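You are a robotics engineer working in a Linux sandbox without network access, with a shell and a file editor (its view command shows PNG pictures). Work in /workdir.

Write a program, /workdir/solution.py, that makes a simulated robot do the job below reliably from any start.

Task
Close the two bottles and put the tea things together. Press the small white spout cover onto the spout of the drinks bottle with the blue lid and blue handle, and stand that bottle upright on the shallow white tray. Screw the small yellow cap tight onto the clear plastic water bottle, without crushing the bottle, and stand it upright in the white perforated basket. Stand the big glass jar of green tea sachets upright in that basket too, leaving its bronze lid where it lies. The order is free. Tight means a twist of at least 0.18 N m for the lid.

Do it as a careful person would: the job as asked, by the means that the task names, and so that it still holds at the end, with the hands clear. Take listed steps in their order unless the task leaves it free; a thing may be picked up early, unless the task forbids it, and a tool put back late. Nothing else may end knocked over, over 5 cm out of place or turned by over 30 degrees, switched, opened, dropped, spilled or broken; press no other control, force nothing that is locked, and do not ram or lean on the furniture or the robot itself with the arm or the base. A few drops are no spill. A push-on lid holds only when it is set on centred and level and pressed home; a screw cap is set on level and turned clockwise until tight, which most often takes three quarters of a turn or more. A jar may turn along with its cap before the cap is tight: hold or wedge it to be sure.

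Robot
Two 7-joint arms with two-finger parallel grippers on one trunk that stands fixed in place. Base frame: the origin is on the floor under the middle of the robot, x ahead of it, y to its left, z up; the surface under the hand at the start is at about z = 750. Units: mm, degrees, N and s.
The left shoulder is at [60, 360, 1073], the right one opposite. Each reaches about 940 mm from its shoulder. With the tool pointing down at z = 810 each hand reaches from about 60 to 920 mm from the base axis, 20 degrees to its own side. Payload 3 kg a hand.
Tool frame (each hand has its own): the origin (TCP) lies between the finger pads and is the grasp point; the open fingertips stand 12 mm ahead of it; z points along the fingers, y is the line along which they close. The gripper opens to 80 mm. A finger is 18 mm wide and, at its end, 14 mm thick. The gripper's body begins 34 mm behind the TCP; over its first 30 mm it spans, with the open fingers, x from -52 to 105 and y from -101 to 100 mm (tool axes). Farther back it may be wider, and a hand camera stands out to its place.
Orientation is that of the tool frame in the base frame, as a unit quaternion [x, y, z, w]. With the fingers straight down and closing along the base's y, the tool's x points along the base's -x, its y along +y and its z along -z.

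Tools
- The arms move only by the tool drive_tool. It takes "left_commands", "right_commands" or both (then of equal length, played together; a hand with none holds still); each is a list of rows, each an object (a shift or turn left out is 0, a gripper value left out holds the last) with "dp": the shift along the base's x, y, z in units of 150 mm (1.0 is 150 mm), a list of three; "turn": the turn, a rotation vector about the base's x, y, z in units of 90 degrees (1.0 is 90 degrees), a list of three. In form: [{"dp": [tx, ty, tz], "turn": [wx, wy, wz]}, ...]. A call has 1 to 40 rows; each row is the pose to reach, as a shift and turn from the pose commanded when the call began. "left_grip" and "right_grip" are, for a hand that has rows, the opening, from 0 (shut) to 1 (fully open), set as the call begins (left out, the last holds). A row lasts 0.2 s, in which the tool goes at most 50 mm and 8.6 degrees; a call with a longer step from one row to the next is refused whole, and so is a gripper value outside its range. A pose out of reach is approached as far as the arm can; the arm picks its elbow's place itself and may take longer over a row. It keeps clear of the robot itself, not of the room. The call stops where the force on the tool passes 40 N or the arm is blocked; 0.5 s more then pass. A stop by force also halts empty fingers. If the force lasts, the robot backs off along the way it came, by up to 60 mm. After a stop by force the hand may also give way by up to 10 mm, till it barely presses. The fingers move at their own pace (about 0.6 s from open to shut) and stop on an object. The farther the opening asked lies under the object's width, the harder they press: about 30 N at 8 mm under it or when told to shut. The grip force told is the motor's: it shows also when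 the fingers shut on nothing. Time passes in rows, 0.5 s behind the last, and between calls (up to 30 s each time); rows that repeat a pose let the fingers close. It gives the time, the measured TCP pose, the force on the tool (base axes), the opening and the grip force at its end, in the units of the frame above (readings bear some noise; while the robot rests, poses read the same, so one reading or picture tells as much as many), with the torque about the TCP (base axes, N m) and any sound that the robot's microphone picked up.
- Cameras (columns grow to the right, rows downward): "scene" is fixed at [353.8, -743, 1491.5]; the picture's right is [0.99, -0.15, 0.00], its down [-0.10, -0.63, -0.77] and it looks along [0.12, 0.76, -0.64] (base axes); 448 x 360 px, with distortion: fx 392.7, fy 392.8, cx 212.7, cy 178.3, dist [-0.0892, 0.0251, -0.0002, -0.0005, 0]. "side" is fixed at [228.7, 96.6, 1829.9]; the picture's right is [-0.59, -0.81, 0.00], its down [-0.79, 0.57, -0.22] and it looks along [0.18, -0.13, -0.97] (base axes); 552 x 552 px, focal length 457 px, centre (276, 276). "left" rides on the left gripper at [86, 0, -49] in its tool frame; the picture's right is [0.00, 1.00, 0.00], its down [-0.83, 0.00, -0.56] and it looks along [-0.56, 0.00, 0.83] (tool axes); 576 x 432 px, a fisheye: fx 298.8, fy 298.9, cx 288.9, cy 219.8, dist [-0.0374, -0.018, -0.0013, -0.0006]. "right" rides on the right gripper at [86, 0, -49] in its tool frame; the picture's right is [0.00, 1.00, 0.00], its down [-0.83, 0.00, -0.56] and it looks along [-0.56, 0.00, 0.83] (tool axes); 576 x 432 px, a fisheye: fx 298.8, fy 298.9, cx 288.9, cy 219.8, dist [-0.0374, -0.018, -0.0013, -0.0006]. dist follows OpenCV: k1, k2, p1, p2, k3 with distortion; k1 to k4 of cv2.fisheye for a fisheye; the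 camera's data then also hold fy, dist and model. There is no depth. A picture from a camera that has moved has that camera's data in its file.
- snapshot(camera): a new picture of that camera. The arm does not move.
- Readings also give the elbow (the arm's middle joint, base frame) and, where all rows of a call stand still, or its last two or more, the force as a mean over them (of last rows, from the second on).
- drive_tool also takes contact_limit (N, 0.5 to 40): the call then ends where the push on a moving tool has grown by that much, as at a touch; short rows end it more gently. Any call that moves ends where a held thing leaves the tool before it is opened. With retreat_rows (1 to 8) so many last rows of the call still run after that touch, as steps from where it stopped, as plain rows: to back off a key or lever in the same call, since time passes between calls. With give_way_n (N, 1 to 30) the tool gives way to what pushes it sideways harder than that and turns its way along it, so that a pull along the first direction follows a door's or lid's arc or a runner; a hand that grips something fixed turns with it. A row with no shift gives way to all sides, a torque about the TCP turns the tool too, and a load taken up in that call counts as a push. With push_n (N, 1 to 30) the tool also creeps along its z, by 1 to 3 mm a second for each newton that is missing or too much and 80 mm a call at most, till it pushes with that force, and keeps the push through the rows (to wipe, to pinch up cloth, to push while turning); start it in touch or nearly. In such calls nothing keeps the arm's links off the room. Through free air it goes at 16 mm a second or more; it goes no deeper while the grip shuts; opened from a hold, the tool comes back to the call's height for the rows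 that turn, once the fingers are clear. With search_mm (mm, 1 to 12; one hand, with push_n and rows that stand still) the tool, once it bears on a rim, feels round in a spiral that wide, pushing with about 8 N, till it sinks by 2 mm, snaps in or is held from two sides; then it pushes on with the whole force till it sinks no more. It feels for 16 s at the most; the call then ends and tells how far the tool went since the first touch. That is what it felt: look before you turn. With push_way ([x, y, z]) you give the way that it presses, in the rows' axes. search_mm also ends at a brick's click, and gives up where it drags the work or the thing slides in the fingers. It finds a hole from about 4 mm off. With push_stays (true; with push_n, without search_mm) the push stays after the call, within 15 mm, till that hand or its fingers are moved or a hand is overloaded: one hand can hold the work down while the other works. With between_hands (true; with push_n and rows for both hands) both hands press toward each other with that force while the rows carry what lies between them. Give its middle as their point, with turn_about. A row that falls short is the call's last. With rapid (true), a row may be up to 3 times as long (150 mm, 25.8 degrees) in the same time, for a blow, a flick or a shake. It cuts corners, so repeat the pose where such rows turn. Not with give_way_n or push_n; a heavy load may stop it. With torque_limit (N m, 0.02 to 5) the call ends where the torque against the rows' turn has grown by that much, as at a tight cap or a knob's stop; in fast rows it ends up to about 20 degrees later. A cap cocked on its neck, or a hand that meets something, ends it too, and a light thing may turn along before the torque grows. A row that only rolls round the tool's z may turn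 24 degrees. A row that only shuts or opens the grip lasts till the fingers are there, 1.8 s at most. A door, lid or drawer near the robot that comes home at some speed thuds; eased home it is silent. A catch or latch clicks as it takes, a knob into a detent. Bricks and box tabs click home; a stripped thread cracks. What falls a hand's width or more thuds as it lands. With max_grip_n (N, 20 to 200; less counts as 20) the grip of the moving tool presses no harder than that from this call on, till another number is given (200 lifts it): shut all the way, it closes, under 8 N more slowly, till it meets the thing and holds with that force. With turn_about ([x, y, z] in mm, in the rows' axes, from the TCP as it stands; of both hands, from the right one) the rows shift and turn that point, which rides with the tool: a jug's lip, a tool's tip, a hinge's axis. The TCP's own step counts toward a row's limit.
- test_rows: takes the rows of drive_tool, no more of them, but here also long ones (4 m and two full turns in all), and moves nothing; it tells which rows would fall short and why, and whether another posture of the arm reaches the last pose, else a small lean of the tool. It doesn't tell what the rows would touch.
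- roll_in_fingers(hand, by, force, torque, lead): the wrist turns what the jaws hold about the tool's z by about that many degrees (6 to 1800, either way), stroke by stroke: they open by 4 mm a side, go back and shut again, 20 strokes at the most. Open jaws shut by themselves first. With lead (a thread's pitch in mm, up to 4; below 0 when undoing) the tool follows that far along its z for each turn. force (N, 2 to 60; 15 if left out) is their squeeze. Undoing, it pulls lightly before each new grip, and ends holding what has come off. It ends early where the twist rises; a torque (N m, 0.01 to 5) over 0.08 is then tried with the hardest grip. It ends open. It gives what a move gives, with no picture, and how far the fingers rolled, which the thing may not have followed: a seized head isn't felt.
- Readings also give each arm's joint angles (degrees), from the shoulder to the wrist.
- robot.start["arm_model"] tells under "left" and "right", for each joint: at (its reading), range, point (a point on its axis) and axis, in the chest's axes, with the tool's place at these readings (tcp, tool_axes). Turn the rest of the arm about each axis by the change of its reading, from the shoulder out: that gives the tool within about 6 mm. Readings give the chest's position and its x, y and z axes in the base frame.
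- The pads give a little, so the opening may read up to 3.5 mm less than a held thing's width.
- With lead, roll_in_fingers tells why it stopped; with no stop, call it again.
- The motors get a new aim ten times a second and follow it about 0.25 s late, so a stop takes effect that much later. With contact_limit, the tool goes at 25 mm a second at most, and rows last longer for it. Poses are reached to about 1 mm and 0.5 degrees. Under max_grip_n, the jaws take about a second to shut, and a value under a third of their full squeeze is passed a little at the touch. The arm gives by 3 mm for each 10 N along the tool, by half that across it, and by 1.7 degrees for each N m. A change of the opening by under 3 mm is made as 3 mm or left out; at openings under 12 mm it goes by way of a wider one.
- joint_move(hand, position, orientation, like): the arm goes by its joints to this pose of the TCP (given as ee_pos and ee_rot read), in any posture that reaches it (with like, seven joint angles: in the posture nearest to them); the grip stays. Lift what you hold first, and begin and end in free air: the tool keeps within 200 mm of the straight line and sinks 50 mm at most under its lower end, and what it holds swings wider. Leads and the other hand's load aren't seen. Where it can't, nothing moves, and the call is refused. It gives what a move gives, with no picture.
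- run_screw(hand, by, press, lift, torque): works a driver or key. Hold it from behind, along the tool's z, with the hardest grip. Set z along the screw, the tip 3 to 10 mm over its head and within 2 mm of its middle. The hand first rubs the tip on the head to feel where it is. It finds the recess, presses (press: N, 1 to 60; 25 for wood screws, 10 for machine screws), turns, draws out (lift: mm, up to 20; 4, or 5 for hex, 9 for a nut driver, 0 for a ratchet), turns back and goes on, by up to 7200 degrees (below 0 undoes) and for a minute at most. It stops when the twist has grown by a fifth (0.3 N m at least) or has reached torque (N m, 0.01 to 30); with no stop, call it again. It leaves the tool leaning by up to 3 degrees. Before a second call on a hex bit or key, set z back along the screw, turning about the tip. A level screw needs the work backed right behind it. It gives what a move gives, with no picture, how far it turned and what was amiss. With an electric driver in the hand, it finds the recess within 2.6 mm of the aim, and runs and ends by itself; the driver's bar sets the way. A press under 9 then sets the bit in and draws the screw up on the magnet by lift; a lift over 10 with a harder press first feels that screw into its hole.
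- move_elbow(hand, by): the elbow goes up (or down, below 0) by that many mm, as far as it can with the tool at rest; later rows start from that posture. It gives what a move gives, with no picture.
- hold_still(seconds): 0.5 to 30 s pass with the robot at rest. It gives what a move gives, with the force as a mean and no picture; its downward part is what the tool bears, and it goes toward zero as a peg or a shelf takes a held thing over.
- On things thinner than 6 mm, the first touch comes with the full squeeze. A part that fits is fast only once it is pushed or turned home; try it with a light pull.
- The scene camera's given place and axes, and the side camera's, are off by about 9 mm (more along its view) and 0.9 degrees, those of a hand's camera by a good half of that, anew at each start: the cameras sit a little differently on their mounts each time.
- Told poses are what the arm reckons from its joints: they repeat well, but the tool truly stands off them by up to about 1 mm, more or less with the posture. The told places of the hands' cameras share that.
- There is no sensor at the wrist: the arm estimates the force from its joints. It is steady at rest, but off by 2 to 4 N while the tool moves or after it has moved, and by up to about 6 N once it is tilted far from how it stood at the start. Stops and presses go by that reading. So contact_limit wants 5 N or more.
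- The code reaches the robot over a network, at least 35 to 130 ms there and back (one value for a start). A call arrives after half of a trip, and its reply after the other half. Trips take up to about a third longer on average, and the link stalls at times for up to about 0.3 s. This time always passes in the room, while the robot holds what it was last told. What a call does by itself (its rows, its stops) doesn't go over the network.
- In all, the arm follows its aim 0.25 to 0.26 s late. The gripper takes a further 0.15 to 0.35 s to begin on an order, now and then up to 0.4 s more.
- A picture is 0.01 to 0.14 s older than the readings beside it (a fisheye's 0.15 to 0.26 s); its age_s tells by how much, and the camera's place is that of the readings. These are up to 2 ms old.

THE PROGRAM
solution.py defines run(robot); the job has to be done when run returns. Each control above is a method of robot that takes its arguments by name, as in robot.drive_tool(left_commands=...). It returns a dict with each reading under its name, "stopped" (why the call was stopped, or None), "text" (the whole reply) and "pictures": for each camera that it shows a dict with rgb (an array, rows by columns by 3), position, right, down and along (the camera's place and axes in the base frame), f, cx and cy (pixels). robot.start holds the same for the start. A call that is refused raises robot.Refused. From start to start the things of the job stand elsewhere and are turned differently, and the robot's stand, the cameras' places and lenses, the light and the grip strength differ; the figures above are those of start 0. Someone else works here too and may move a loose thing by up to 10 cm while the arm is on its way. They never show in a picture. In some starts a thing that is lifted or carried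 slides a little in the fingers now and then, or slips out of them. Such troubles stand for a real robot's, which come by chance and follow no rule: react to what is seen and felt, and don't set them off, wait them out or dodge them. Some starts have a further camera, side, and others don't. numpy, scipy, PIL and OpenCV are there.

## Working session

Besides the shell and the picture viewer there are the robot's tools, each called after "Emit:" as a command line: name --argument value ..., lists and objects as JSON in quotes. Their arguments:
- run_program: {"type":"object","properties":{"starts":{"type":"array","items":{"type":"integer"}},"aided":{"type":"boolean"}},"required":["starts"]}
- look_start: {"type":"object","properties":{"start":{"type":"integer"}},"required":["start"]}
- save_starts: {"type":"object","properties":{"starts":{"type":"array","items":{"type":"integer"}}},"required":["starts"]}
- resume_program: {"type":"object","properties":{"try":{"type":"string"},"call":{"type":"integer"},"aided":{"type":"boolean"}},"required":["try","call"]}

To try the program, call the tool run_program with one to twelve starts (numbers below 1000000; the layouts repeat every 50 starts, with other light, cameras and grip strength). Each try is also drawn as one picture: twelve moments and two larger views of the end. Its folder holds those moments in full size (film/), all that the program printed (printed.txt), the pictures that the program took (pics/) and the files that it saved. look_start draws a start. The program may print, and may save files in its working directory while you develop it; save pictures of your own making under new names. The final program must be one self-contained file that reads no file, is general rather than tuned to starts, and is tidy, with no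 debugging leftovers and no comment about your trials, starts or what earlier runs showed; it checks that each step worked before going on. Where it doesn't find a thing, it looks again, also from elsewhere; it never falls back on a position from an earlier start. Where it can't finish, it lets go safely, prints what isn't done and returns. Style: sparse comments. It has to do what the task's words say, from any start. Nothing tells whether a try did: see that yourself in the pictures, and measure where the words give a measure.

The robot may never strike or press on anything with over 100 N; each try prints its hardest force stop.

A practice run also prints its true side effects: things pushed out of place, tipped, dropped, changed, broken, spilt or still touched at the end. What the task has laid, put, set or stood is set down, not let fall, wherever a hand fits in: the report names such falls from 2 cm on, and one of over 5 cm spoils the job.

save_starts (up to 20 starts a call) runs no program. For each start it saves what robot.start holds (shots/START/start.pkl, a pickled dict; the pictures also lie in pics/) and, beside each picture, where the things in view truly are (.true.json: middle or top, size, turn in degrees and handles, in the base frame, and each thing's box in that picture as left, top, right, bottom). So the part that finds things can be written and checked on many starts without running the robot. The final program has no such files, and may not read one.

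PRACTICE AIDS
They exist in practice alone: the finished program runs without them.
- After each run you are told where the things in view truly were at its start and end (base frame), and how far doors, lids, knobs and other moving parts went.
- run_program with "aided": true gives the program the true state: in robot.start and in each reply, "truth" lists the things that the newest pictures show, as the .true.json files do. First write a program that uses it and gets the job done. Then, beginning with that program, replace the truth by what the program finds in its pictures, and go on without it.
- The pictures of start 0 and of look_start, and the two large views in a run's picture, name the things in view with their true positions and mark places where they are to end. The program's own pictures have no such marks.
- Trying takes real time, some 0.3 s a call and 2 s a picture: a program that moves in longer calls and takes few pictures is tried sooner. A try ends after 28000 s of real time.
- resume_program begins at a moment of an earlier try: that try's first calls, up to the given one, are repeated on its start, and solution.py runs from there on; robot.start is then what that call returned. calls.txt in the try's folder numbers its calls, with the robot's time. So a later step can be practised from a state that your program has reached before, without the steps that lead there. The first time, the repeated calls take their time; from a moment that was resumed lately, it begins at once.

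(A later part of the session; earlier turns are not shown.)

```bash
cd /workdir && cat src/10_geom.py src/20_rig.py
```

```text
"""Close the two bottles and put the tea things together. Units: mm, degrees, N.

A hand pose is [x, y, z, heading, lean]: the tool leans from straight down toward
its heading, so the line along which the fingers close always stays level.
"""
from collections import Counter
from contextlib import contextmanager, suppress
from itertools import combinations, islice, product

import cv2
import numpy as np
from scipy.optimize import least_squares
from scipy.sparse import csr_matrix
from scipy.sparse.csgraph import dijkstra
from scipy.spatial import cKDTree
from scipy.spatial.transform import Rotation

TABLE = 750.0
HANDS = ("left", "right")
SIDE = {"left": 1, "right": -1}
OTHER = {"left": "right", "right": "left"}
UP = np.array([0.0, 0, 1, 0, 0])
HOVER = 60.0

# Upright things as stacks of (radius, height of the top).
ROUND = {
    "water": [(33, 145), (26, 170), (17, 216)],
    "jar": [(63, 162), (51, 175), (42, 200)],
    "blue": [(43, 172), (20, 194)],
    "cap": [(16, 13)],
    "cover": [(12, 31)],
}
# Open containers as (length, width, height of the rim, height of the floor).
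BOXES = {"basket": (287, 199, 81, 3), "tray": (170, 110, 22, 4)}
# How far up its axis a thing is taken when it lies on its side.
WAIST = {"water": 210.0, "blue": 188.0, "cap": 6.5, "cover": 15.5}
PARTS = {"water": "cap", "blue": "cover"}
BORE = {"cap": 13.3, "cover": 7.2}
JAR_RIM = 39.0
MOUTH_Z = 213.0
LID_Z, SPOUT_Z = 171.0, 193.0
SPOUT = (2.7, -7.3)

# Room to leave for the clutter round the work area, from the table's near left corner:
# (x from, x to, y from, y to, height of the underside, height of the top).
CLUTTER = [
    (355, 900, -105, 300, 0, 155),
    (520, 900, -102, 300, 0, 290),
    (610, 900, -125, 300, 0, 290),
    (375, 900, -10, 300, 0, 545),
    (355, 730, -115, 300, 510, 565),
    (660, 900, -460, -125, 0, 125),
    (280, 900, -1300, -880, 0, 160),
    (290, 900, -1300, -880, 0, 420),
    (845, 1000, -1500, 500, 0, 1000),
]


class Setback(Exception):
    """A step didn't go as planned and has to be tried afresh."""


def unit(v):
    return v / np.linalg.norm(v, axis=-1, keepdims=True)


def heading(angle):
    a = np.radians(angle)
    return np.stack([np.cos(a), np.sin(a)], -1)


def bearing(xy):
    return np.degrees(np.arctan2(xy[1], xy[0]))


def turned(xy, angle):
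    c, s = np.moveaxis(heading(angle), -1, 0)
    x, y = np.moveaxis(np.asarray(xy, float), -1, 0)
    return np.stack([c * x - s * y, s * x + c * y], -1)


def wrap(angle, period=360.0):
    return (angle + period / 2) % period - period / 2


def tool_axes(pose):
    ca, sa = np.moveaxis(heading(pose[..., 3]), -1, 0)
    ct, st = np.moveaxis(heading(pose[..., 4]), -1, 0)
    rows = [[-ca * ct, -sa, ca * st], [-sa * ct, ca, sa * st], [-st, 0 * st, -ct]]
    return np.stack([np.stack(r, -1) for r in rows], -2)


def make_pose(xy, z, az, lean=0.0):
    xy = np.asarray(xy, float)
    return np.stack(np.broadcast_arrays(xy[..., 0], xy[..., 1], z, az, lean), -1).astype(float)


def at_height(xy, z):
    return make_pose(xy, z, 0)[..., :3]


def mesh(*axes):
    return np.stack(np.meshgrid(*axes, indexing="ij"), -1).reshape(-1, len(axes)).astype(float)


def sample_path(points, step, turn):
    out = []
    for a, b in zip(points[:-1], points[1:]):
        n = max(1, int(np.ceil(max(np.linalg.norm((b - a)[:3]) / step, np.linalg.norm((b - a)[3:]) / turn))))
        out.extend(a + (b - a) * k / n for k in range(1, n + 1))
    return np.array(out)


# Balls (x, y, z, radius) that cover the hand, in the tool frame.
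HAND_BALLS = np.array(
    [(0, y, z, r) for y in (-80, -40, 0, 40, 80) for z, r in ((-56, 25), (-86, 30))]
    + [(91, 0, -65, 21), (55, 0, -80, 12), (-40, 0, -60, 21), (0, 0, -132, 48)]
    + [(x, y, -135, 26) for x in (-20, 20) for y in (-70, 70)], float)


def finger_balls(gap):
    return np.array([(0, s * (gap / 2 + y), z, r) for s in (-1, 1) for y, z, r in ((7, 3, 10), (16, -21, 13))])


def place_balls(poses, balls):
    return poses[..., None, :3] + np.einsum("...ij,bj->...bi", tool_axes(poses), balls[:, :3])


class Arm:
    """Kinematics of one arm and balls that cover its links."""

    def __init__(self, model, chest):
        self.rest = np.radians(model["at"])
        self.low, self.high = np.radians(model["range"]).T
        self.points = np.array(model["point"], float) + chest
        self.axes = unit(np.array(model["axis"], float))
        self.tcp = np.array(model["tcp"], float) + chest
        self.tool = Rotation.from_matrix(np.array(model["tool_axes"]).T).as_matrix()
        self.cross = np.cross(np.eye(3), self.axes[:, None])
        shoulder, _, upper, elbow, wrist = self.points[:5]
        hinge, inward = (a * np.sign(-a[1] * shoulder[1]) for a in self.axes[[3, 5]])
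        fore = self.axes[4] * np.sign(self.axes[4] @ (wrist - elbow))
        balls = [(2, shoulder + (upper - shoulder) * k, 66) for k in (0.3, 0.55, 0.8)]
        balls += [(3, elbow + hinge * k, 62) for k in (-55, 0, 55)]
        balls += [(4, wrist - fore * k + inward * s, r) for k, s, r in
                  ((300, 0, 62), (240, 0, 62), (180, 45, 52), (125, 88, 36), (70, 88, 38), (0, 70, 60))]
        balls += [(5, wrist, 58)]
        balls += [(5, self.tcp - self.tool[:, 2] * k, r) for k, r in ((255, 50), (215, 54), (170, 48))]
        balls += [(6, self.tcp + self.tool @ b[:3], b[3]) for b in HAND_BALLS]
        self.link, self.centres, self.radii = (np.array(c) for c in zip(*balls))

    def frames(self, q):
        d = (q - self.rest)[..., None, None]
        joint = np.eye(3) + np.sin(d) * self.cross + (1 - np.cos(d)) * (self.cross @ self.cross)
        rot, shift = np.empty(joint.shape), np.empty(joint.shape[:-1])
        r, t = np.eye(3), np.zeros(3)
        for i, p in enumerate(self.points):
            j = joint[..., i, :, :]
            t = t + (r @ (p - j @ p)[..., None])[..., 0]
            r = r @ j
            rot[..., i, :, :], shift[..., i, :] = r, t
        return rot, shift

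    def balls(self, q):
        rot, shift = self.frames(q)
        return (rot[..., self.link, :, :] @ self.centres[..., None])[..., 0] + shift[..., self.link, :]

    def solve(self, poses, q, rounds=12):
        """Joint angles near q for each pose, and how far each falls short."""
        goal = tool_axes(poses)
        q = np.array(np.broadcast_to(q, (len(poses), 7)))
        for k in range(rounds + 1):
            rot, shift = self.frames(q)
            tcp = rot[:, 6] @ self.tcp + shift[:, 6]
            twist = Rotation.from_matrix(goal @ (rot[:, 6] @ self.tool).transpose(0, 2, 1)).as_rotvec()
            error = np.c_[poses[:, :3] - tcp, 300 * twist]
            short = np.linalg.norm(error, axis=1)
            if k == rounds or short.max() < 0.5:
                return q, short
            axes = (rot @ self.axes[..., None])[..., 0]
            points = (rot @ self.points[..., None])[..., 0] + shift
            jac = np.concatenate([np.cross(axes, tcp[:, None] - points), 300 * axes], 2)
            eased = jac * np.clip(np.minimum(q - self.low, self.high - q) / 0.25, 0.05, 1)[..., None]
            error *= np.minimum(1, 120 / (short + 1e-9))[:, None]
            step = eased @ np.linalg.solve(jac.transpose(0, 2, 1) @ eased + 400 * np.eye(6), error[..., None])
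            q = np.clip(q + step[..., 0], self.low, self.high)

    def strain(self, q):
        """0 for an easy posture, 1 at full stretch or at a joint's end."""
        spare = np.degrees(np.minimum(q - self.low, self.high - q)).min(-1)
        return np.maximum(np.clip((60 - np.degrees(q[..., 3])) / 28, 0, 2), np.clip((24 - spare) / 20, 0, 2))


class Thing:
    """Where something stands; `grip` is the point it is taken by, from its axis.

    A tilt of 180 is upside down. At 90 it lies with its waist at xy and its top toward yaw.
    """

    def __init__(self, name, xy, yaw=0.0, foot=TABLE, grip=(0.0, 0.0), closed=False, tilt=0):
        self.name, self.yaw, self.foot, self.closed, self.tilt = name, float(yaw), float(foot), closed, tilt
        self.xy, self.grip = np.array(xy, float), np.array(grip, float)

    def pose(self):
        if self.tilt == 90:
            return make_pose(self.xy, self.foot + ROUND[self.name][0][0], self.yaw, -90)
        return make_pose(self.xy, self.foot, self.yaw)

    def columns(self):
        """Upright cylinders (x, y, radius, top) round the thing."""
        if self.tilt == 90:
            radii, tops = np.array(ROUND[self.name], float).T
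            inset = np.minimum(radii, np.diff(tops, prepend=0) / 2)
            out = [(z, 0, r, radii[0] + r) for r, low, high in zip(radii, np.r_[0, tops[:-1]] + inset, tops - inset)
                   for z in np.linspace(low, high, 4)]
            out += [(z, y, 28, 45) for z, y in mesh((60, 115), (-55, 55)) if self.name == "blue"]
            return [(*self.xy + turned((z - WAIST[self.name], y), self.yaw), r, self.foot + h) for z, y, r, h in out]
        out = [(*self.xy, r, self.foot + h) for r, h in ROUND[self.name]]
        if self.name == "blue":
            out.append((*(self.xy + 64 * heading(self.yaw)), 22, self.foot + 155))
        return out

    def hulls(self):
        """Corners of convex bodies that enclose the thing."""
        if self.name in BOXES:
            length, width, height, _ = BOXES[self.name]
            rings = [(self.xy + turned(mesh((-1, 1), (-1, 1)) * (length / 2 + 5, width / 2 + 5), self.yaw), TABLE + height)]
        else:
            rings = [((x, y) + (r + 6) * heading(np.arange(0, 360, 30)), top) for x, y, r, top in self.columns()]
        return [np.r_[at_height(ring, self.foot), at_height(ring, top + 3)] for ring, top in rings]

    def local(self, xy):
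        return turned(np.asarray(xy) - self.xy, -self.yaw)

    def contains(self, xy, radius=0.0):
        return bool((np.abs(self.local(xy)) < np.array(BOXES[self.name][:2]) / 2 - radius).all())


class Solids:
    """Upright rounded boxes: (x, y, yaw, half length, half width, rounding, bottom, top)."""

    def __init__(self, rows):
        rows = np.array(rows, float).reshape(-1, 8)
        self.x, self.y, yaw, self.hx, self.hy, self.rounding, self.bottom, self.top = rows.T
        self.cos, self.sin = heading(yaw).T

    def plan_distance(self, xy):
        dx, dy = xy[..., :1] - self.x, xy[..., 1:2] - self.y
        u = np.abs(self.cos * dx + self.sin * dy) - self.hx
        v = np.abs(self.cos * dy - self.sin * dx) - self.hy
        return np.hypot(np.maximum(u, 0), np.maximum(v, 0)) + np.minimum(np.maximum(u, v), 0) - self.rounding

    def gap(self, centres, radii):
        """Least distance from each set of balls to the solids."""
        d = self.plan_distance(centres)
        h = np.maximum(centres[..., 2:] - self.top, self.bottom - centres[..., 2:])
        dist = np.hypot(np.maximum(d, 0), np.maximum(h, 0)) + np.minimum(np.maximum(d, h), 0)
        return (dist.min(-1) - radii).min(-1)


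class World:
    """What is known of the table and the things on it."""

    def __init__(self):
        self.things = {}
        self.corner = None
        self.litter = []

    def solids(self, without=(), extra=()):
        rows = []
        for t in [t for t in self.things.values() if t.name not in without] + list(extra):
            if t.name in BOXES:
                length, width, height, _ = BOXES[t.name]
                rows.append((*t.xy, t.yaw, length / 2 - 15, width / 2 - 15, 15, 0, TABLE + height))
            else:
                rows += [(x, y, 0, 0, 0, r, 0, top) for x, y, r, top in t.columns()]
        return Solids(rows + self.litter + self.clutter())

    def clutter(self):
        cx, cy = self.corner
        return [(cx + (x0 + x1) / 2, cy + (y0 + y1) / 2, 0, (x1 - x0) / 2, (y1 - y0) / 2, 0, TABLE + z0, TABLE + z1)
                for x0, x1, y0, y1, z0, z1 in CLUTTER]

    def floor(self, xy):
        """The height of what a thing at this place stands on."""
        return TABLE + sum(BOXES[box][3] for box in BOXES if box in self.things and self.things[box].contains(xy))

    def free_spots(self, radius, without=(), step=25):
        """Places on the bare table with room for a thing of this radius, and the room to spare."""
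        cx, cy = self.corner
        spots = mesh(np.arange(cx + radius + 40, cx + 640, step), np.arange(cy - 850, cy - radius - 50, step))
        spare = self.solids(without).plan_distance(spots).min(-1) - radius
        return spots[spare > 20], spare[spare > 20]


CELL = 12.0
CELLS = mesh(np.arange(170, 1070, CELL), np.arange(-620, 560, CELL))
LINKS = cKDTree(CELLS).query_pairs(2.3 * CELL, output_type="ndarray").T


def cheapest_path(toll, start, goal):
    """A smooth line over the cells from start to goal for the least toll."""
    a, b = LINKS
    weights = np.linalg.norm(CELLS[a] - CELLS[b], axis=1) * (toll[a] + toll[b]) / 2
    first, last = (np.linalg.norm(CELLS - p, axis=1).argmin() for p in (start, goal))
    graph = csr_matrix((weights, (a, b)), (len(CELLS),) * 2)
    cost, toward = dijkstra(graph, directed=False, indices=last, return_predecessors=True)
    cells = [first]
    while cells[-1] != last:
        cells.append(toward[cells[-1]])
    xy = np.r_[[start], CELLS[cells[1:-1]].reshape(-1, 2), [goal]]
    xy = np.stack([np.interp(np.arange(0, len(xy) - 0.9, 0.5), np.arange(len(xy)), c) for c in xy.T], 1)
    for _ in range(8):
        xy[1:-1] = (xy[:-2] + 2 * xy[1:-1] + xy[2:]) / 4
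    return xy, cost[first]


class Rig:
    """Moves the arms, keeping them clear of the known things and of each other."""

    MARGIN = 10.0

    def __init__(self, robot, world):
        self.robot, self.world = robot, world
        self.state, self.heard, self.tried = robot.start, "", []
        self.rng = np.random.default_rng(0)
        chest = np.array(robot.start["chest position"], float)
        self.arms = {h: Arm(robot.start["arm_model"][h], chest) for h in HANDS}
        self.angles = {h: np.zeros(2) for h in HANDS}
        self.home = {h: make_pose((430, 250 * SIDE[h]), 1130, 0) for h in HANDS}
        self.parked = {h: make_pose((260, 530 * SIDE[h]), 1150, 0) for h in HANDS}
        self.home_q = {h: self.follow(h, [self.home[h]])[0][-1] for h in HANDS}

    def pose(self, hand):
        axes = Rotation.from_quat(self.state[hand + "_ee_rot"]).as_matrix()
        angles = np.degrees(np.arctan2([-axes[0, 1], -axes[2, 0]], [axes[1, 1], -axes[2, 2]]))
        return np.r_[self.state[hand + "_ee_pos"], self.angles[hand] + wrap(angles - self.angles[hand])]

    def joints(self, hand):
        return np.radians(self.state[hand + "_joint angles"])

    def gap(self, hand):
        return self.state[hand + "_finger_gap"]

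    def force(self, hand):
        return np.array(self.state[hand + "_wrist_force"], float)

    def twist(self, hand):
        return self.state[hand + "_moment"][2]

    def call(self, control, **args):
        try:
            self.state = getattr(self.robot, control)(**args)
        except self.robot.Refused as refusal:
            raise Setback(f"{control} was refused: {refusal}") from refusal
        self.heard += " ".join(line for line in self.state["text"].splitlines() if line.startswith("heard"))
        for hand in HANDS:
            self.angles[hand] = self.pose(hand)[3:]
        return self.state

    def drive(self, hand, poses, gap=None, **options):
        """Play the poses as rows; returns why it stopped, or None."""
        poses = np.asarray(poses, float)
        while len(poses):
            now = self.pose(hand)
            n = min(36, np.argmax(np.r_[np.linalg.norm(poses[:, 3:] - now[3:], axis=1), 999] > 150))
            back = Rotation.from_quat(self.state[hand + "_ee_rot"]).inv()
            turns = (Rotation.from_matrix(tool_axes(poses[:n])) * back).as_rotvec(degrees=True)
            rows = np.c_[(poses[:n, :3] - now[:3]) / 150, turns / 90]
            rows = np.r_[np.linspace(0, rows[0], int(np.linalg.norm(turns[0]) / 8) + 2)[1:-1], rows]
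            args = {hand + "_commands": [{"dp": row[:3].tolist(), "turn": row[3:].tolist()} for row in rows]}
            if gap is not None:
                args[hand + "_grip"] = float(np.clip(gap / 80, 0, 1))
            stopped = self.call("drive_tool", **args, **options)["stopped"]
            if stopped:
                return stopped
            poses = poses[n:]
        return None

    def stay(self, hand, rows, gap=None, **options):
        args = {} if gap is None else {hand + "_grip": float(np.clip(gap / 80, 0, 1))}
        return self.call("drive_tool", **{hand + "_commands": [{"dp": [0, 0, 0]}] * rows}, **args, **options)

    def grip(self, hand, gap, **options):
        self.stay(hand, 5, gap, **options)
        return self.gap(hand)

    def move(self, hand, points, gap=None, step=40.0, turn=7.5, within=2.0):
        """Go through the points in free air, and make up what the last one is missed by."""
        points = list(np.atleast_2d(points))
        for _ in range(4):
            path = sample_path([self.pose(hand)] + points, step, turn)
            stopped = self.drive(hand, np.r_[path, path[-1:]], gap)
            if stopped:
                raise Setback(f"the {hand} arm was stopped on its way: {stopped}")
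            points = points[-1:]
            miss = self.pose(hand) - points[0]
            if np.linalg.norm(miss[:3]) < within and np.abs(miss[3:]).max() < 1.0:
                return
        if np.linalg.norm(miss[:3]) > 6 or np.abs(miss[3:]).max() > 3:
            raise Setback(f"the {hand} arm fell short")

    def feel(self, hand, goal, limit=7.0, step=5.0):
        """Move slowly; True if something was touched before the goal."""
        path = sample_path([self.pose(hand), goal], step, 4)
        return bool(self.drive(hand, path, contact_limit=limit))

    def follow(self, hand, points, start=None, q=None, limit=1.0):
        """The postures that the arm would pass through, the poses, and whether all are in reach."""
        arm = self.arms[hand]
        path = sample_path([self.pose(hand) if start is None else start] + list(points), 30, 10)
        q, out, ok = self.joints(hand) if q is None else q, [], True
        for pose in path:
            q, short = arm.solve(pose[None], q)
            out.append(q[0])
            ok = ok and short[0] < 2 and arm.strain(q[0]) < limit
            if not ok:
                break
        return np.array(out), path[:len(out)], ok

    def postures(self, hand, poses):
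        """The posture for each pose as reached from home, and its strain."""
        arm, q, home = self.arms[hand], self.home_q[hand], self.home[hand]
        for k in np.linspace(0.125, 1, 8):
            between = home + (poses - home) * [k, k, k, min(1, 1.5 * k), k * k]
            q, short = arm.solve(between, q, 3 if k < 1 else 10)
        return q, np.where(short < 2, arm.strain(q), 9.0)

    def clearance(self, hand, q, poses, gap, target=None, solids=None, other=None):
        """Room round the arm in each posture; the fingers may come near the target."""
        arm, mate = self.arms[hand], self.arms[OTHER[hand]]
        balls, fingers = arm.balls(q), finger_balls(gap)
        solids = solids or self.world.solids([target])
        room = np.minimum(solids.gap(balls, arm.radii), (balls[..., 2] - arm.radii).min(-1) - TABLE + 4)
        room = np.minimum(room, solids.gap(place_balls(poses, fingers), fingers[:, 3]) + 4)
        if target in self.world.things:
            own = Solids([(x, y, 0, 0, 0, r, 0, top) for x, y, r, top in self.world.things[target].columns()])
            room = np.minimum(room, own.gap(balls, arm.radii) + 12)
        theirs = mate.balls(self.joints(OTHER[hand]) if other is None else other)
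        between = np.linalg.norm(balls[..., None, :] - theirs, axis=-1) - arm.radii[:, None] - mate.radii
        return np.minimum(room, between.min((-1, -2)) - 5)

    def rate(self, hand, poses, gap, rise=60.0, **context):
        """Cost of working at each pose and coming at it from above; inf where that can't be done."""
        arm, above = self.arms[hand], poses + UP * np.reshape(rise, (-1, 1))
        q, strain = self.postures(hand, poses)
        cost = np.zeros(len(poses))
        for used, pose in self.tried:
            cost += 1.5 * (used == hand) * (np.abs(poses - pose) < (20, 20, 20, 25, 15)).all(1)
        ok = strain < 0.9
        if ok.any():
            q, poses, above, strain = q[ok], poses[ok], above[ok], strain[ok]
            room = self.clearance(hand, q, poses, gap, **context)
            for higher in ((poses + above) / 2, above):
                q, short = arm.solve(higher, q)
                strain = np.maximum(strain, np.where(short < 2, arm.strain(q), 9))
                room = np.minimum(room, self.clearance(hand, q, higher, gap, **context))
            cost[ok] += np.where((strain < 0.9) & (room > self.MARGIN),
                                 3 * strain ** 2 + 3 * np.clip(1 - (room - self.MARGIN) / 30, 0, 1) ** 2, np.inf)
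        return np.where(ok, cost, np.inf)

    def routes(self, hand, start, goal):
        """Ways from start to goal, the plain ones first."""
        yield [goal]
        for z in (max(start[2], goal[2]), 1020, 1070, 1130):
            a, b = (np.r_[p[:2], max(z, p[2]), p[3:]] for p in (start, goal))
            yield [a, b, goal]
        yield [a, self.home[hand], b, goal]
        rng, detours = self.rng, []
        for _ in range(300):
            a, b = (p + UP * rng.uniform(0, 60) + np.r_[-rng.uniform(0, 130) * tool_axes(p)[:, 2], 0, 0]
                    * (p[2] < 1120) for p in (start, goal))
            x, y, z, turn, lean = rng.uniform((330, 0, 950, -0.3, -0.5), (620, 520, 1160, 1.3, 1))
            hub = make_pose((x, y * SIDE[hand]), z, start[3] + np.clip(turn, 0, 1) * (goal[3] - start[3]),
                            max(lean, 0) * (start[4] + goal[4]))
            detours.append([a, hub, b, goal] if rng.random() < 0.7 else [hub, goal])
        yield from sorted(detours, key=lambda route: np.linalg.norm(np.diff([start] + route, axis=0), axis=1).sum())

    def drift(self, hand, q, pose):
        """How far the shoulder and wrist are turned from their usual posture for this pose."""
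        return np.degrees(np.abs(q - self.postures(hand, pose[None])[0][0]))[[0, 2, 4]].max()

    def best_route(self, hand, goal, width, onward=(), target=None):
        """A clear route after which the onward poses can be reached, and the drift that it ends with."""
        start = self.pose(hand)
        here = self.clearance(hand, self.joints(hand), start, width)
        allowed = max(45, self.drift(hand, self.joints(hand), start) + 10)
        best = (-np.inf, None, np.inf)
        for count, route in enumerate(self.routes(hand, start, goal)):
            if best[0] >= -count / 15:
                break
            q, path, ok = self.follow(hand, route, limit=np.inf)
            if not ok:
                continue
            room = self.clearance(hand, q, path, width)
            away = [np.linalg.norm((path - p) * [1, 1, 1, 2, 2], axis=1) for p in (start, goal)]
            wanted = np.minimum(30, np.minimum(here - 2 + away[0] / 5, max(room[-1], self.MARGIN) - 3 + away[1] / 5))
            later_q, later, ok = self.follow(hand, [*onward] or [goal], goal, q[-1], 1.1)
            later_room = self.clearance(hand, later_q, later, width, target).min()
            if ok and (room > min(here - 2, 4)).all() and later_room > 2:
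                drift = self.drift(hand, q[-1], goal)
                strain = self.arms[hand].strain(np.r_[q, later_q]).max()
                score = min(0, (room - wanted).min(), later_room - self.MARGIN) - max(0, drift - allowed) / 5
                score -= 20 * (strain > 1) * strain
                best = max(best, (score, route, drift), key=lambda option: option[0])
        return best[1:]

    def travel(self, hand, goal, gap=None, **context):
        route = self.best_route(hand, goal, max(self.gap(hand), gap or 0), **context)[0]
        if route is None:
            raise Setback(f"there is no clear way for the {hand} hand")
        self.move(hand, route, gap)

    def unwind(self, hand):
        """Undo the drift of the shoulder where the upper arm is upright, so that the tool stays put."""
        pose = make_pose((560, 130 * SIDE[hand]), 1130, 0)
        self.travel(hand, pose)
        self.call("move_elbow", hand=hand, by=400)
        usual = self.postures(hand, pose[None])[0][0]
        balls = self.arms[hand].balls(np.linspace(self.joints(hand), usual, 12))[:, -len(HAND_BALLS):]
        note('unwind', np.degrees(self.joints(hand)), np.abs(balls - balls[0]).max())  #D
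        if np.abs(balls - balls[0]).max() < 45:
            self.call("joint_move", hand=hand, position=pose[:3].tolist(), orientation=[0, 1, 0, 0],
                      like=np.degrees(usual).tolist())

    def sidestep(self, hand):
        """Make a short clear move toward an easier posture."""
        start, width, options = self.pose(hand), self.gap(hand), []
        least = min(self.clearance(hand, self.joints(hand), start, width) - 2, self.MARGIN)
        for shift in self.rng.uniform((-130, -130, 0, -40, -30), (130, 130, 90, 40, 30), (150, 5)):
            q, path, ok = self.follow(hand, [start + shift], limit=np.inf)
            room = self.clearance(hand, q, path, width)
            if ok and room.min() > least:
                unease = 60 * self.arms[hand].strain(q[-1]) + self.drift(hand, q[-1], path[-1]) + abs(path[-1, 4])
                options.append((unease - min(room[-1], 60), path[-1]))
        if options:
            self.move(hand, min(options, key=lambda option: option[0])[1])

    def park(self, hand):
        if np.abs(self.pose(hand) - self.parked[hand]).max() < 10:
            return
        for _ in range(4):
            route, drift = self.best_route(hand, self.parked[hand], self.gap(hand))
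            if route is not None:
                break
            note('SIDESTEP', hand, self.pose(hand))  #D
            self.sidestep(hand)
        if drift > 40:
            with suppress(Setback):
                self.unwind(hand)
        self.travel(hand, self.parked[hand])

    def carry_route(self, hand, name, start, goal, q=None, limit=1.1):
        """A low way for the held thing, round tall things and over flat ones, and its cost."""
        thing, solids = self.world.things[name], self.world.solids([name])
        columns = np.array(thing.columns())[[0, -1] if name == "blue" else [0]]
        offsets = turned(columns[:, :2] - start[:2], -start[3])
        height = solids.top - TABLE
        low = height < 100

        def assess(xy):
            gone, left = (np.linalg.norm(xy - p[:2], axis=1) for p in (start, goal))
            share = np.clip(1.4 * gone / (gone + left + 1e-9) - 0.2, 0, 1)
            az, lean = (start[3:] + (goal[3:] - start[3:]) * share[:, None]).T
            beside = np.min([solids.plan_distance(xy + turned(o, az)) - c[2] for o, c in zip(offsets, columns)], 0)
            lift = np.where((beside < 18) & low, np.maximum(height + 24, 1.6 * height), 19).max(1)
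            poses = make_pose(xy, start[2] - (thing.foot - TABLE), az, lean)
            balls = place_balls(poses + UP * lift[:, None], HAND_BALLS)
            return poses, lift, np.minimum(beside[:, ~low].min(1), solids.gap(balls, HAND_BALLS[:, 3]))

        ends = np.array([start[:2], goal[:2]])
        least = min(12, assess(ends)[2].min() - 2)
        poses, lift, room = assess(CELLS)
        wrist = poses[:, :2] - 250 * np.sin(np.radians(poses[:, 4:])) * heading(poses[:, 3])
        reach = np.linalg.norm(wrist - self.arms[hand].points[0, :2], axis=1)
        off_table = np.maximum(self.world.corner[0] + 50 - CELLS[:, 0], 0)
        toll = 1 + lift / 40 + 12 * np.clip(1 - room / 40, 0, 1) ** 2 + 500 * (room < least)
        toll += (np.maximum(np.abs(reach - 490) - 240, 0) + off_table) / 5
        xy, cost = cheapest_path(toll, *ends)
        poses, lift, room = assess(xy)
        along = np.r_[0, np.linalg.norm(np.diff(xy, axis=0), axis=1).cumsum()]
        poses[:, 2] += (lift - 1.5 * np.maximum(np.abs(along[:, None] - along) - 12, 0)).max(1)
        qs, path, ok = self.follow(hand, [*poses[:-1:3], goal, goal + UP * HOVER], start, q, limit)
        if ok and room.min() > least - 1 and self.clearance(hand, qs, path, 30, solids=solids).min() > 6:
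            return poses, cost + 3 * self.drift(hand, qs[-1], path[-1])
        return None, np.inf

    def glide(self, hand, poses, speed=16.0):
        """Follow the poses smoothly, speeding up and slowing down gently."""
        poses = np.r_[[self.pose(hand)], poses]
        along = np.r_[0, np.linalg.norm(np.diff(poses, axis=0) * [1, 1, 1, 4, 4], axis=1).cumsum()]
        marks, v = [0.0], 0.0
        while marks[-1] < along[-1]:
            v = min(speed, v + 4, np.sqrt(8 * (along[-1] - marks[-1])) + 1)
            marks.append(min(marks[-1] + v, along[-1]))
        return self.drive(hand, np.stack([np.interp(marks[1:] + marks[-1:], along, c) for c in poses.T], 1))
```

```bash
cd /workdir && cat src/25_view.py src/27_outline.py src/28_calib.py
```

```text
# Colour measures on log colours taken relative to the table's wood.
LIGHT = np.float32([1, 1, 1]) / 3
COOL = np.float32([-1, 0, 1])
GREEN = np.float32([-0.5, 1, -0.5])


def ramp(value, low, high):
    return np.clip((value - low) / (high - low), 0, 1)


def picture_axes(picture):
    return Rotation.from_matrix(np.array([picture[k] for k in ("right", "down", "along")]).T).as_matrix()


class Camera:
    """What is learnt of a hand's camera: how it sits on its mount, and how it renders the wood."""

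    def __init__(self, picture, tcp):
        self.offset = (np.array(picture["position"]) - tcp) @ picture_axes(picture)
        self.mount = np.zeros(6)
        self.wood = np.zeros(3, np.float32)


class View:
    """One picture of a hand's fisheye camera."""

    def __init__(self, picture, camera, pose, gap):
        self.camera, self.pose, self.gap = camera, pose, gap
        self.told_axes = picture_axes(picture)
        self.focal = np.array([picture["f"], picture.get("fy", picture["f"])])
        self.centre = np.array([picture["cx"], picture["cy"]])
        self.bend = np.r_[picture["dist"][::-1], 1]
        self.image = np.log(cv2.GaussianBlur(np.float32(picture["rgb"]), (0, 0), 0.6) + 8)
        self.clear = cv2.circle(np.zeros(self.image.shape[:2], np.float32), self.centre.astype(int).tolist(), 284, 1, -1)
        hand = [mesh((-10, 10), s * (gap / 2 + np.array([-1, 14])), (-14, 9)) for s in (-1, 1)]
        hand += [mesh((-10, 10), s * (gap / 2 + np.array([10, 30])), (-12, -34)) for s in (-1, 1)]
        hand += [mesh((-30, 20), (y, y + 30), (-34, -45)) for y in range(-105, 100, 30)]
        self.hide(pose[:3] + part @ tool_axes(pose).T for part in hand)
        self.clear = cv2.erode(self.clear, np.ones((5, 5)), borderValue=0)

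    def frame(self):
        mount = self.camera.mount
        return (self.pose[:3] + self.told_axes @ (self.camera.offset + mount[:3]),
                self.told_axes @ Rotation.from_rotvec(mount[3:], degrees=True).as_matrix())

    def rays(self, points):
        place, axes = self.frame()
        return (points - place) @ axes

    def project(self, points):
        q = self.rays(points)
        r = np.hypot(q[..., 0], q[..., 1]) + 1e-9
        angle = np.minimum(np.arctan2(r, q[..., 2]), 1.5)
        return q[..., :2] * (angle * np.polyval(self.bend, angle ** 2) / r)[..., None] * self.focal + self.centre

    def hide(self, hulls):
        """Leave out of the picture whatever lies in front of or behind these convex bodies."""
        for hull in hulls:
            cv2.fillConvexPoly(self.clear, cv2.convexHull(np.int32(self.project(hull))), 0)

    def sample(self, pixels):
        """The colours at a table of pixels, and whether each is in sight."""
        pixels = np.float32(pixels)
        colours = cv2.remap(self.image, pixels, None, cv2.INTER_LINEAR) - self.camera.wood
        return colours, cv2.remap(self.clear, pixels, None, cv2.INTER_NEAREST)


class Chart:
    """A level grid over the work area, onto which pictures are laid."""

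    def __init__(self, step):
        self.step = step
        self.xy = np.stack(np.meshgrid(np.arange(130, 1100, step), np.arange(-640, 640, step), indexing="ij"), -1)

    def lay(self, view, z):
        """The view's colours at height z, and how well it sees each cell (0 to 1)."""
        points = at_height(self.xy, z)
        colours, seen = view.sample(view.project(points))
        ray = points - view.frame()[0]
        return colours, seen * np.clip(500 * -ray[..., 2] / (ray ** 2).sum(-1), 0, 1).astype(np.float32) ** 2

    def blend(self, views, z, measure):
        """The mean over the views of a measure of colour at height z."""
        total = weight = 0
        for view in views:
            colours, seen = self.lay(view, z)
            total, weight = total + measure(colours) * seen, weight + seen
        return total / (weight + 0.3)


# How an edge shows: (colour measure that is higher inside it, whether it may as well be lower).
YELLOWER, BLUER = (-4 * COOL, False), (4 * COOL, False)
WARMER, COOLER = (-8 * COOL, False), (8 * COOL, False)
WHITER = (6 * COOL + 4 * LIGHT, False)
DARKER, DRAWN = (-3 * LIGHT, False), (10 * LIGHT, True)


def own_axes(pose):
    """A thing's pose is given like a hand's, but its z points up."""
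    return tool_axes(pose) * [-1, 1, -1]


def hoop(radius, z, angles=np.arange(0, 360, 8.0), flare=0.0):
    """Points of a level circle, the way along it and the way out of it."""
    return at_height(radius * heading(angles), z), at_height(heading(angles + 90), 0), at_height(heading(angles), flare)


def drum(eye, radius, low, high, ends=(True, True)):
    """The outline of an upright cylinder as the eye sees it."""
    toward = bearing(eye)
    half = np.degrees(np.arccos(min(1, radius / np.hypot(*eye[:2]))))
    angles = np.arange(0, 360, 8.0)
    facing = np.abs(wrap(angles - toward)) < half
    parts = [hoop(radius, z, angles[facing != (flare * (eye[2] - z) > 0)], flare)
             for z, flare, wanted in zip((low, high), (-1, 1), ends) if wanted]
    if half > 0:
        angles, z = mesh((toward - half, toward + half), np.arange(low + 1, high, 0.14 * radius)).T
        points, _, out = hoop(radius, z, angles)
        parts.append((points, 0 * points + (0, 0, 1), out))
    return tuple(np.concatenate(column) for column in zip(*parts))


def lowered(shape, depth):
    """The same shape about a point so far up its axis."""
    shift = np.array([0, 0, depth])
    return lambda eye: [((points - shift, along, out), measure) for (points, along, out), measure in shape(eye + shift)]


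def border(length, width, z, corner=25):
    """The straight sides of a level rectangle."""
    parts = []
    for angle, reach, side in zip((0, 90, 180, 270), (length, width) * 2, (width, length) * 2):
        points, along, out = hoop(reach / 2, z, np.full(int(side / 10), float(angle)))
        parts.append((points + along * np.linspace(-1, 1, len(points))[:, None] * (side / 2 - corner), along, out))
    return tuple(np.concatenate(column) for column in zip(*parts))


def support(views, shape, poses, blur=0.0, in_hand=False):
    """How well the pictures show the shape's edges at each pose: 0 for not at all, up to 1."""
    middle = poses[len(poses) // 2]
    axes, total, count = own_axes(middle), 0, 0
    for view in views:
        eye = view.frame()[0]
        for (points, along, out), (measure, either) in shape((eye - middle[:3]) @ axes):
            here = middle[:3] + points @ axes.T
            pixels = view.project(here)
            seen = view.sample(pixels[None])[1][0] + in_hand > 0
            if not seen.any():
                continue
            along, out = (view.project(here + v @ axes.T)[seen] - pixels[seen] for v in (along, out))
            along = unit(along)
            across = turned(along, 90)
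            across *= np.sign((across * out).sum(1))[:, None]
            reach = np.maximum(1.2, 0.7 * blur * view.focal[0] / np.linalg.norm(here[seen] - eye, axis=1))[:, None]
            pixels = view.project(poses[:, None, :3] + points[seen] @ own_axes(poses).transpose(0, 2, 1))
            step, stray = ((view.sample(pixels - reach * v)[0] - view.sample(pixels + reach * v)[0]) @ measure
                           for v in (across, along))
            total = total + (((abs(step) if either else step) - abs(stray)) / (abs(step) + abs(stray) + 1)).sum(1)
            count += seen.sum()
    return total / (count + 8) + np.zeros(len(poses))


def align(views, shape, pose, span, in_hand=False):
    """The pose within the span that the pictures support best, and its support."""
    pose, span = np.array(pose, float), np.array(span, float)
    n = {0: 1, 1: 8, 2: 8, 3: 4}.get(np.count_nonzero(span), 3)
    while True:
        shifts = mesh(*(np.linspace(-s, s, 2 * n + 1) if s else (0,) for s in span))
        poses = pose + np.c_[turned(shifts[:, :2], pose[3]), shifts[:, 2:]]
        blur = span[:3].max() / n
        scores = support(views, shape, poses, blur, in_hand)
        pose = poses[scores.argmax()]
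        if blur < 0.2:
            return pose, scores.max()
        span *= min(0.5, 2 / n)
        n = min(n, 4)


# The outline of an open finger's pad as its camera sees it: (out from the jaw, back from the TCP).
PAD = [(0, -8.1), (9.3, -8.1), (9.3, 6), (-0.5, 14.8), (-7, 14.8)]


def grain_matches(views, search, half=14):
    """Patches of the table top that two views share: (views, rays, weights)."""
    chart, grains, usable = Chart(1.5), [], []
    for view in views:
        colours, seen = chart.lay(view, TABLE)
        light = colours @ LIGHT
        grains.append(np.tanh((cv2.GaussianBlur(light, (0, 0), 0.8) - cv2.GaussianBlur(light, (0, 0), 4)) / 0.03))
        usable.append(cv2.erode(seen, np.ones((2 * half + 1,) * 2)) > 0.2)
    wide, found = half + search, []
    for r, c in mesh(*(np.arange(wide, n - wide, 2 * half) for n in light.shape)).astype(int):
        for i, j in combinations([k for k, mask in enumerate(usable) if mask[r, c]], 2):
            fit = cv2.matchTemplate(grains[j][r - wide:r + wide + 1, c - wide:c + wide + 1],
                                    grains[i][r - half:r + half + 1, c - half:c + half + 1], cv2.TM_CCOEFF_NORMED)
            _, peak, _, (v, u) = cv2.minMaxLoc(fit)
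            if peak < 0.7 or not (0 < u < 2 * search and 0 < v < 2 * search):
                continue
            q = fit[u - 1:u + 2, v - 1:v + 2].astype(float)
            skew = (q[0, 2] + q[2, 0] - q[0, 0] - q[2, 2]) / 4
            bend = np.array([[2 * peak - q[0, 1] - q[2, 1], skew], [skew, 2 * peak - q[1, 0] - q[1, 2]]])
            sharpness, ways = np.linalg.eigh(bend)
            if sharpness[0] > 1e-4:
                shift = np.linalg.solve(bend, [(q[2, 1] - q[0, 1]) / 2, (q[1, 2] - q[1, 0]) / 2])
                spots = chart.xy[r, c] + [[0, 0], chart.step * (shift + (u, v) - search)]
                rays = [views[k].rays(at_height(s, TABLE)) for s, k in zip(spots, (i, j))]
                found.append(((i, j), rays, (ways * np.sqrt(sharpness / (1.02 - peak))).T))
    return [np.array(column) for column in zip(*found)]


def pad_matches(view, search):
    """For each dark finger pad: the view, where the pad is, and the ray along which it is seen."""
    for side in (-1, 1):
        corners = np.array([(-9, side * (view.gap / 2 + y), z) for y, z in PAD])
        ways = np.repeat(np.diff(corners, axis=0), 8, 0)
        points = np.repeat(corners[:-1], 8, 0) + ways * np.tile(np.linspace(0.15, 0.85, 8), len(PAD) - 1)[:, None]
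        middle = corners.mean(0)
        edges = [((points - middle, unit(ways), unit(points - middle)), DARKER)]
        pose = view.pose + np.r_[own_axes(view.pose) @ middle, 0, 0]
        seen, score = align([view], lambda eye: edges, pose, (0, search, search, 0, 0), True)
        if score > 0.3:
            yield view, pose[:3], unit(view.rays(seen[:3]))


def calibrate(views):
    """Set the cameras' mounts so that the views agree on the table's grain and on where the fingers are."""
    cameras = list(dict.fromkeys(view.camera for view in views))
    doubt = np.tile([4, 4, 4, 0.4, 0.4, 0.4], len(cameras))

    def misfit(x, scale):
        for camera, mount in zip(cameras, (x * doubt).reshape(-1, 6)):
            camera.mount = mount
        place, axes = (np.array(c)[pairs] for c in zip(*(view.frame() for view in views)))
        way = (axes @ rays[..., None])[..., 0]
        spots = place[..., :2] + way[..., :2] * (TABLE - place[..., 2:]) / way[..., 2:]
        error = (weights @ (spots[:, 0] - spots[:, 1])[..., None]).ravel() / scale
        askew = np.ravel([np.cross(unit(view.rays(point)), ray) for view, point, ray in pads]) * 1000 / scale
        return np.r_[np.sign(error) * np.sqrt(np.log1p(error ** 2)), askew, x]

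    x = np.concatenate([camera.mount for camera in cameras]) / doubt
    for search, scales in ((14, (6, 3, 1.5)), (4, (1, 0.6))):
        pairs, rays, weights = grain_matches(views, search)
        pads = [match for camera in cameras
                for match in pad_matches(next(view for view in views if view.camera is camera), search)]
        for scale in scales:
            x = least_squares(misfit, x, args=(scale,), ftol=1e-5).x
        misfit(x, 1)
```

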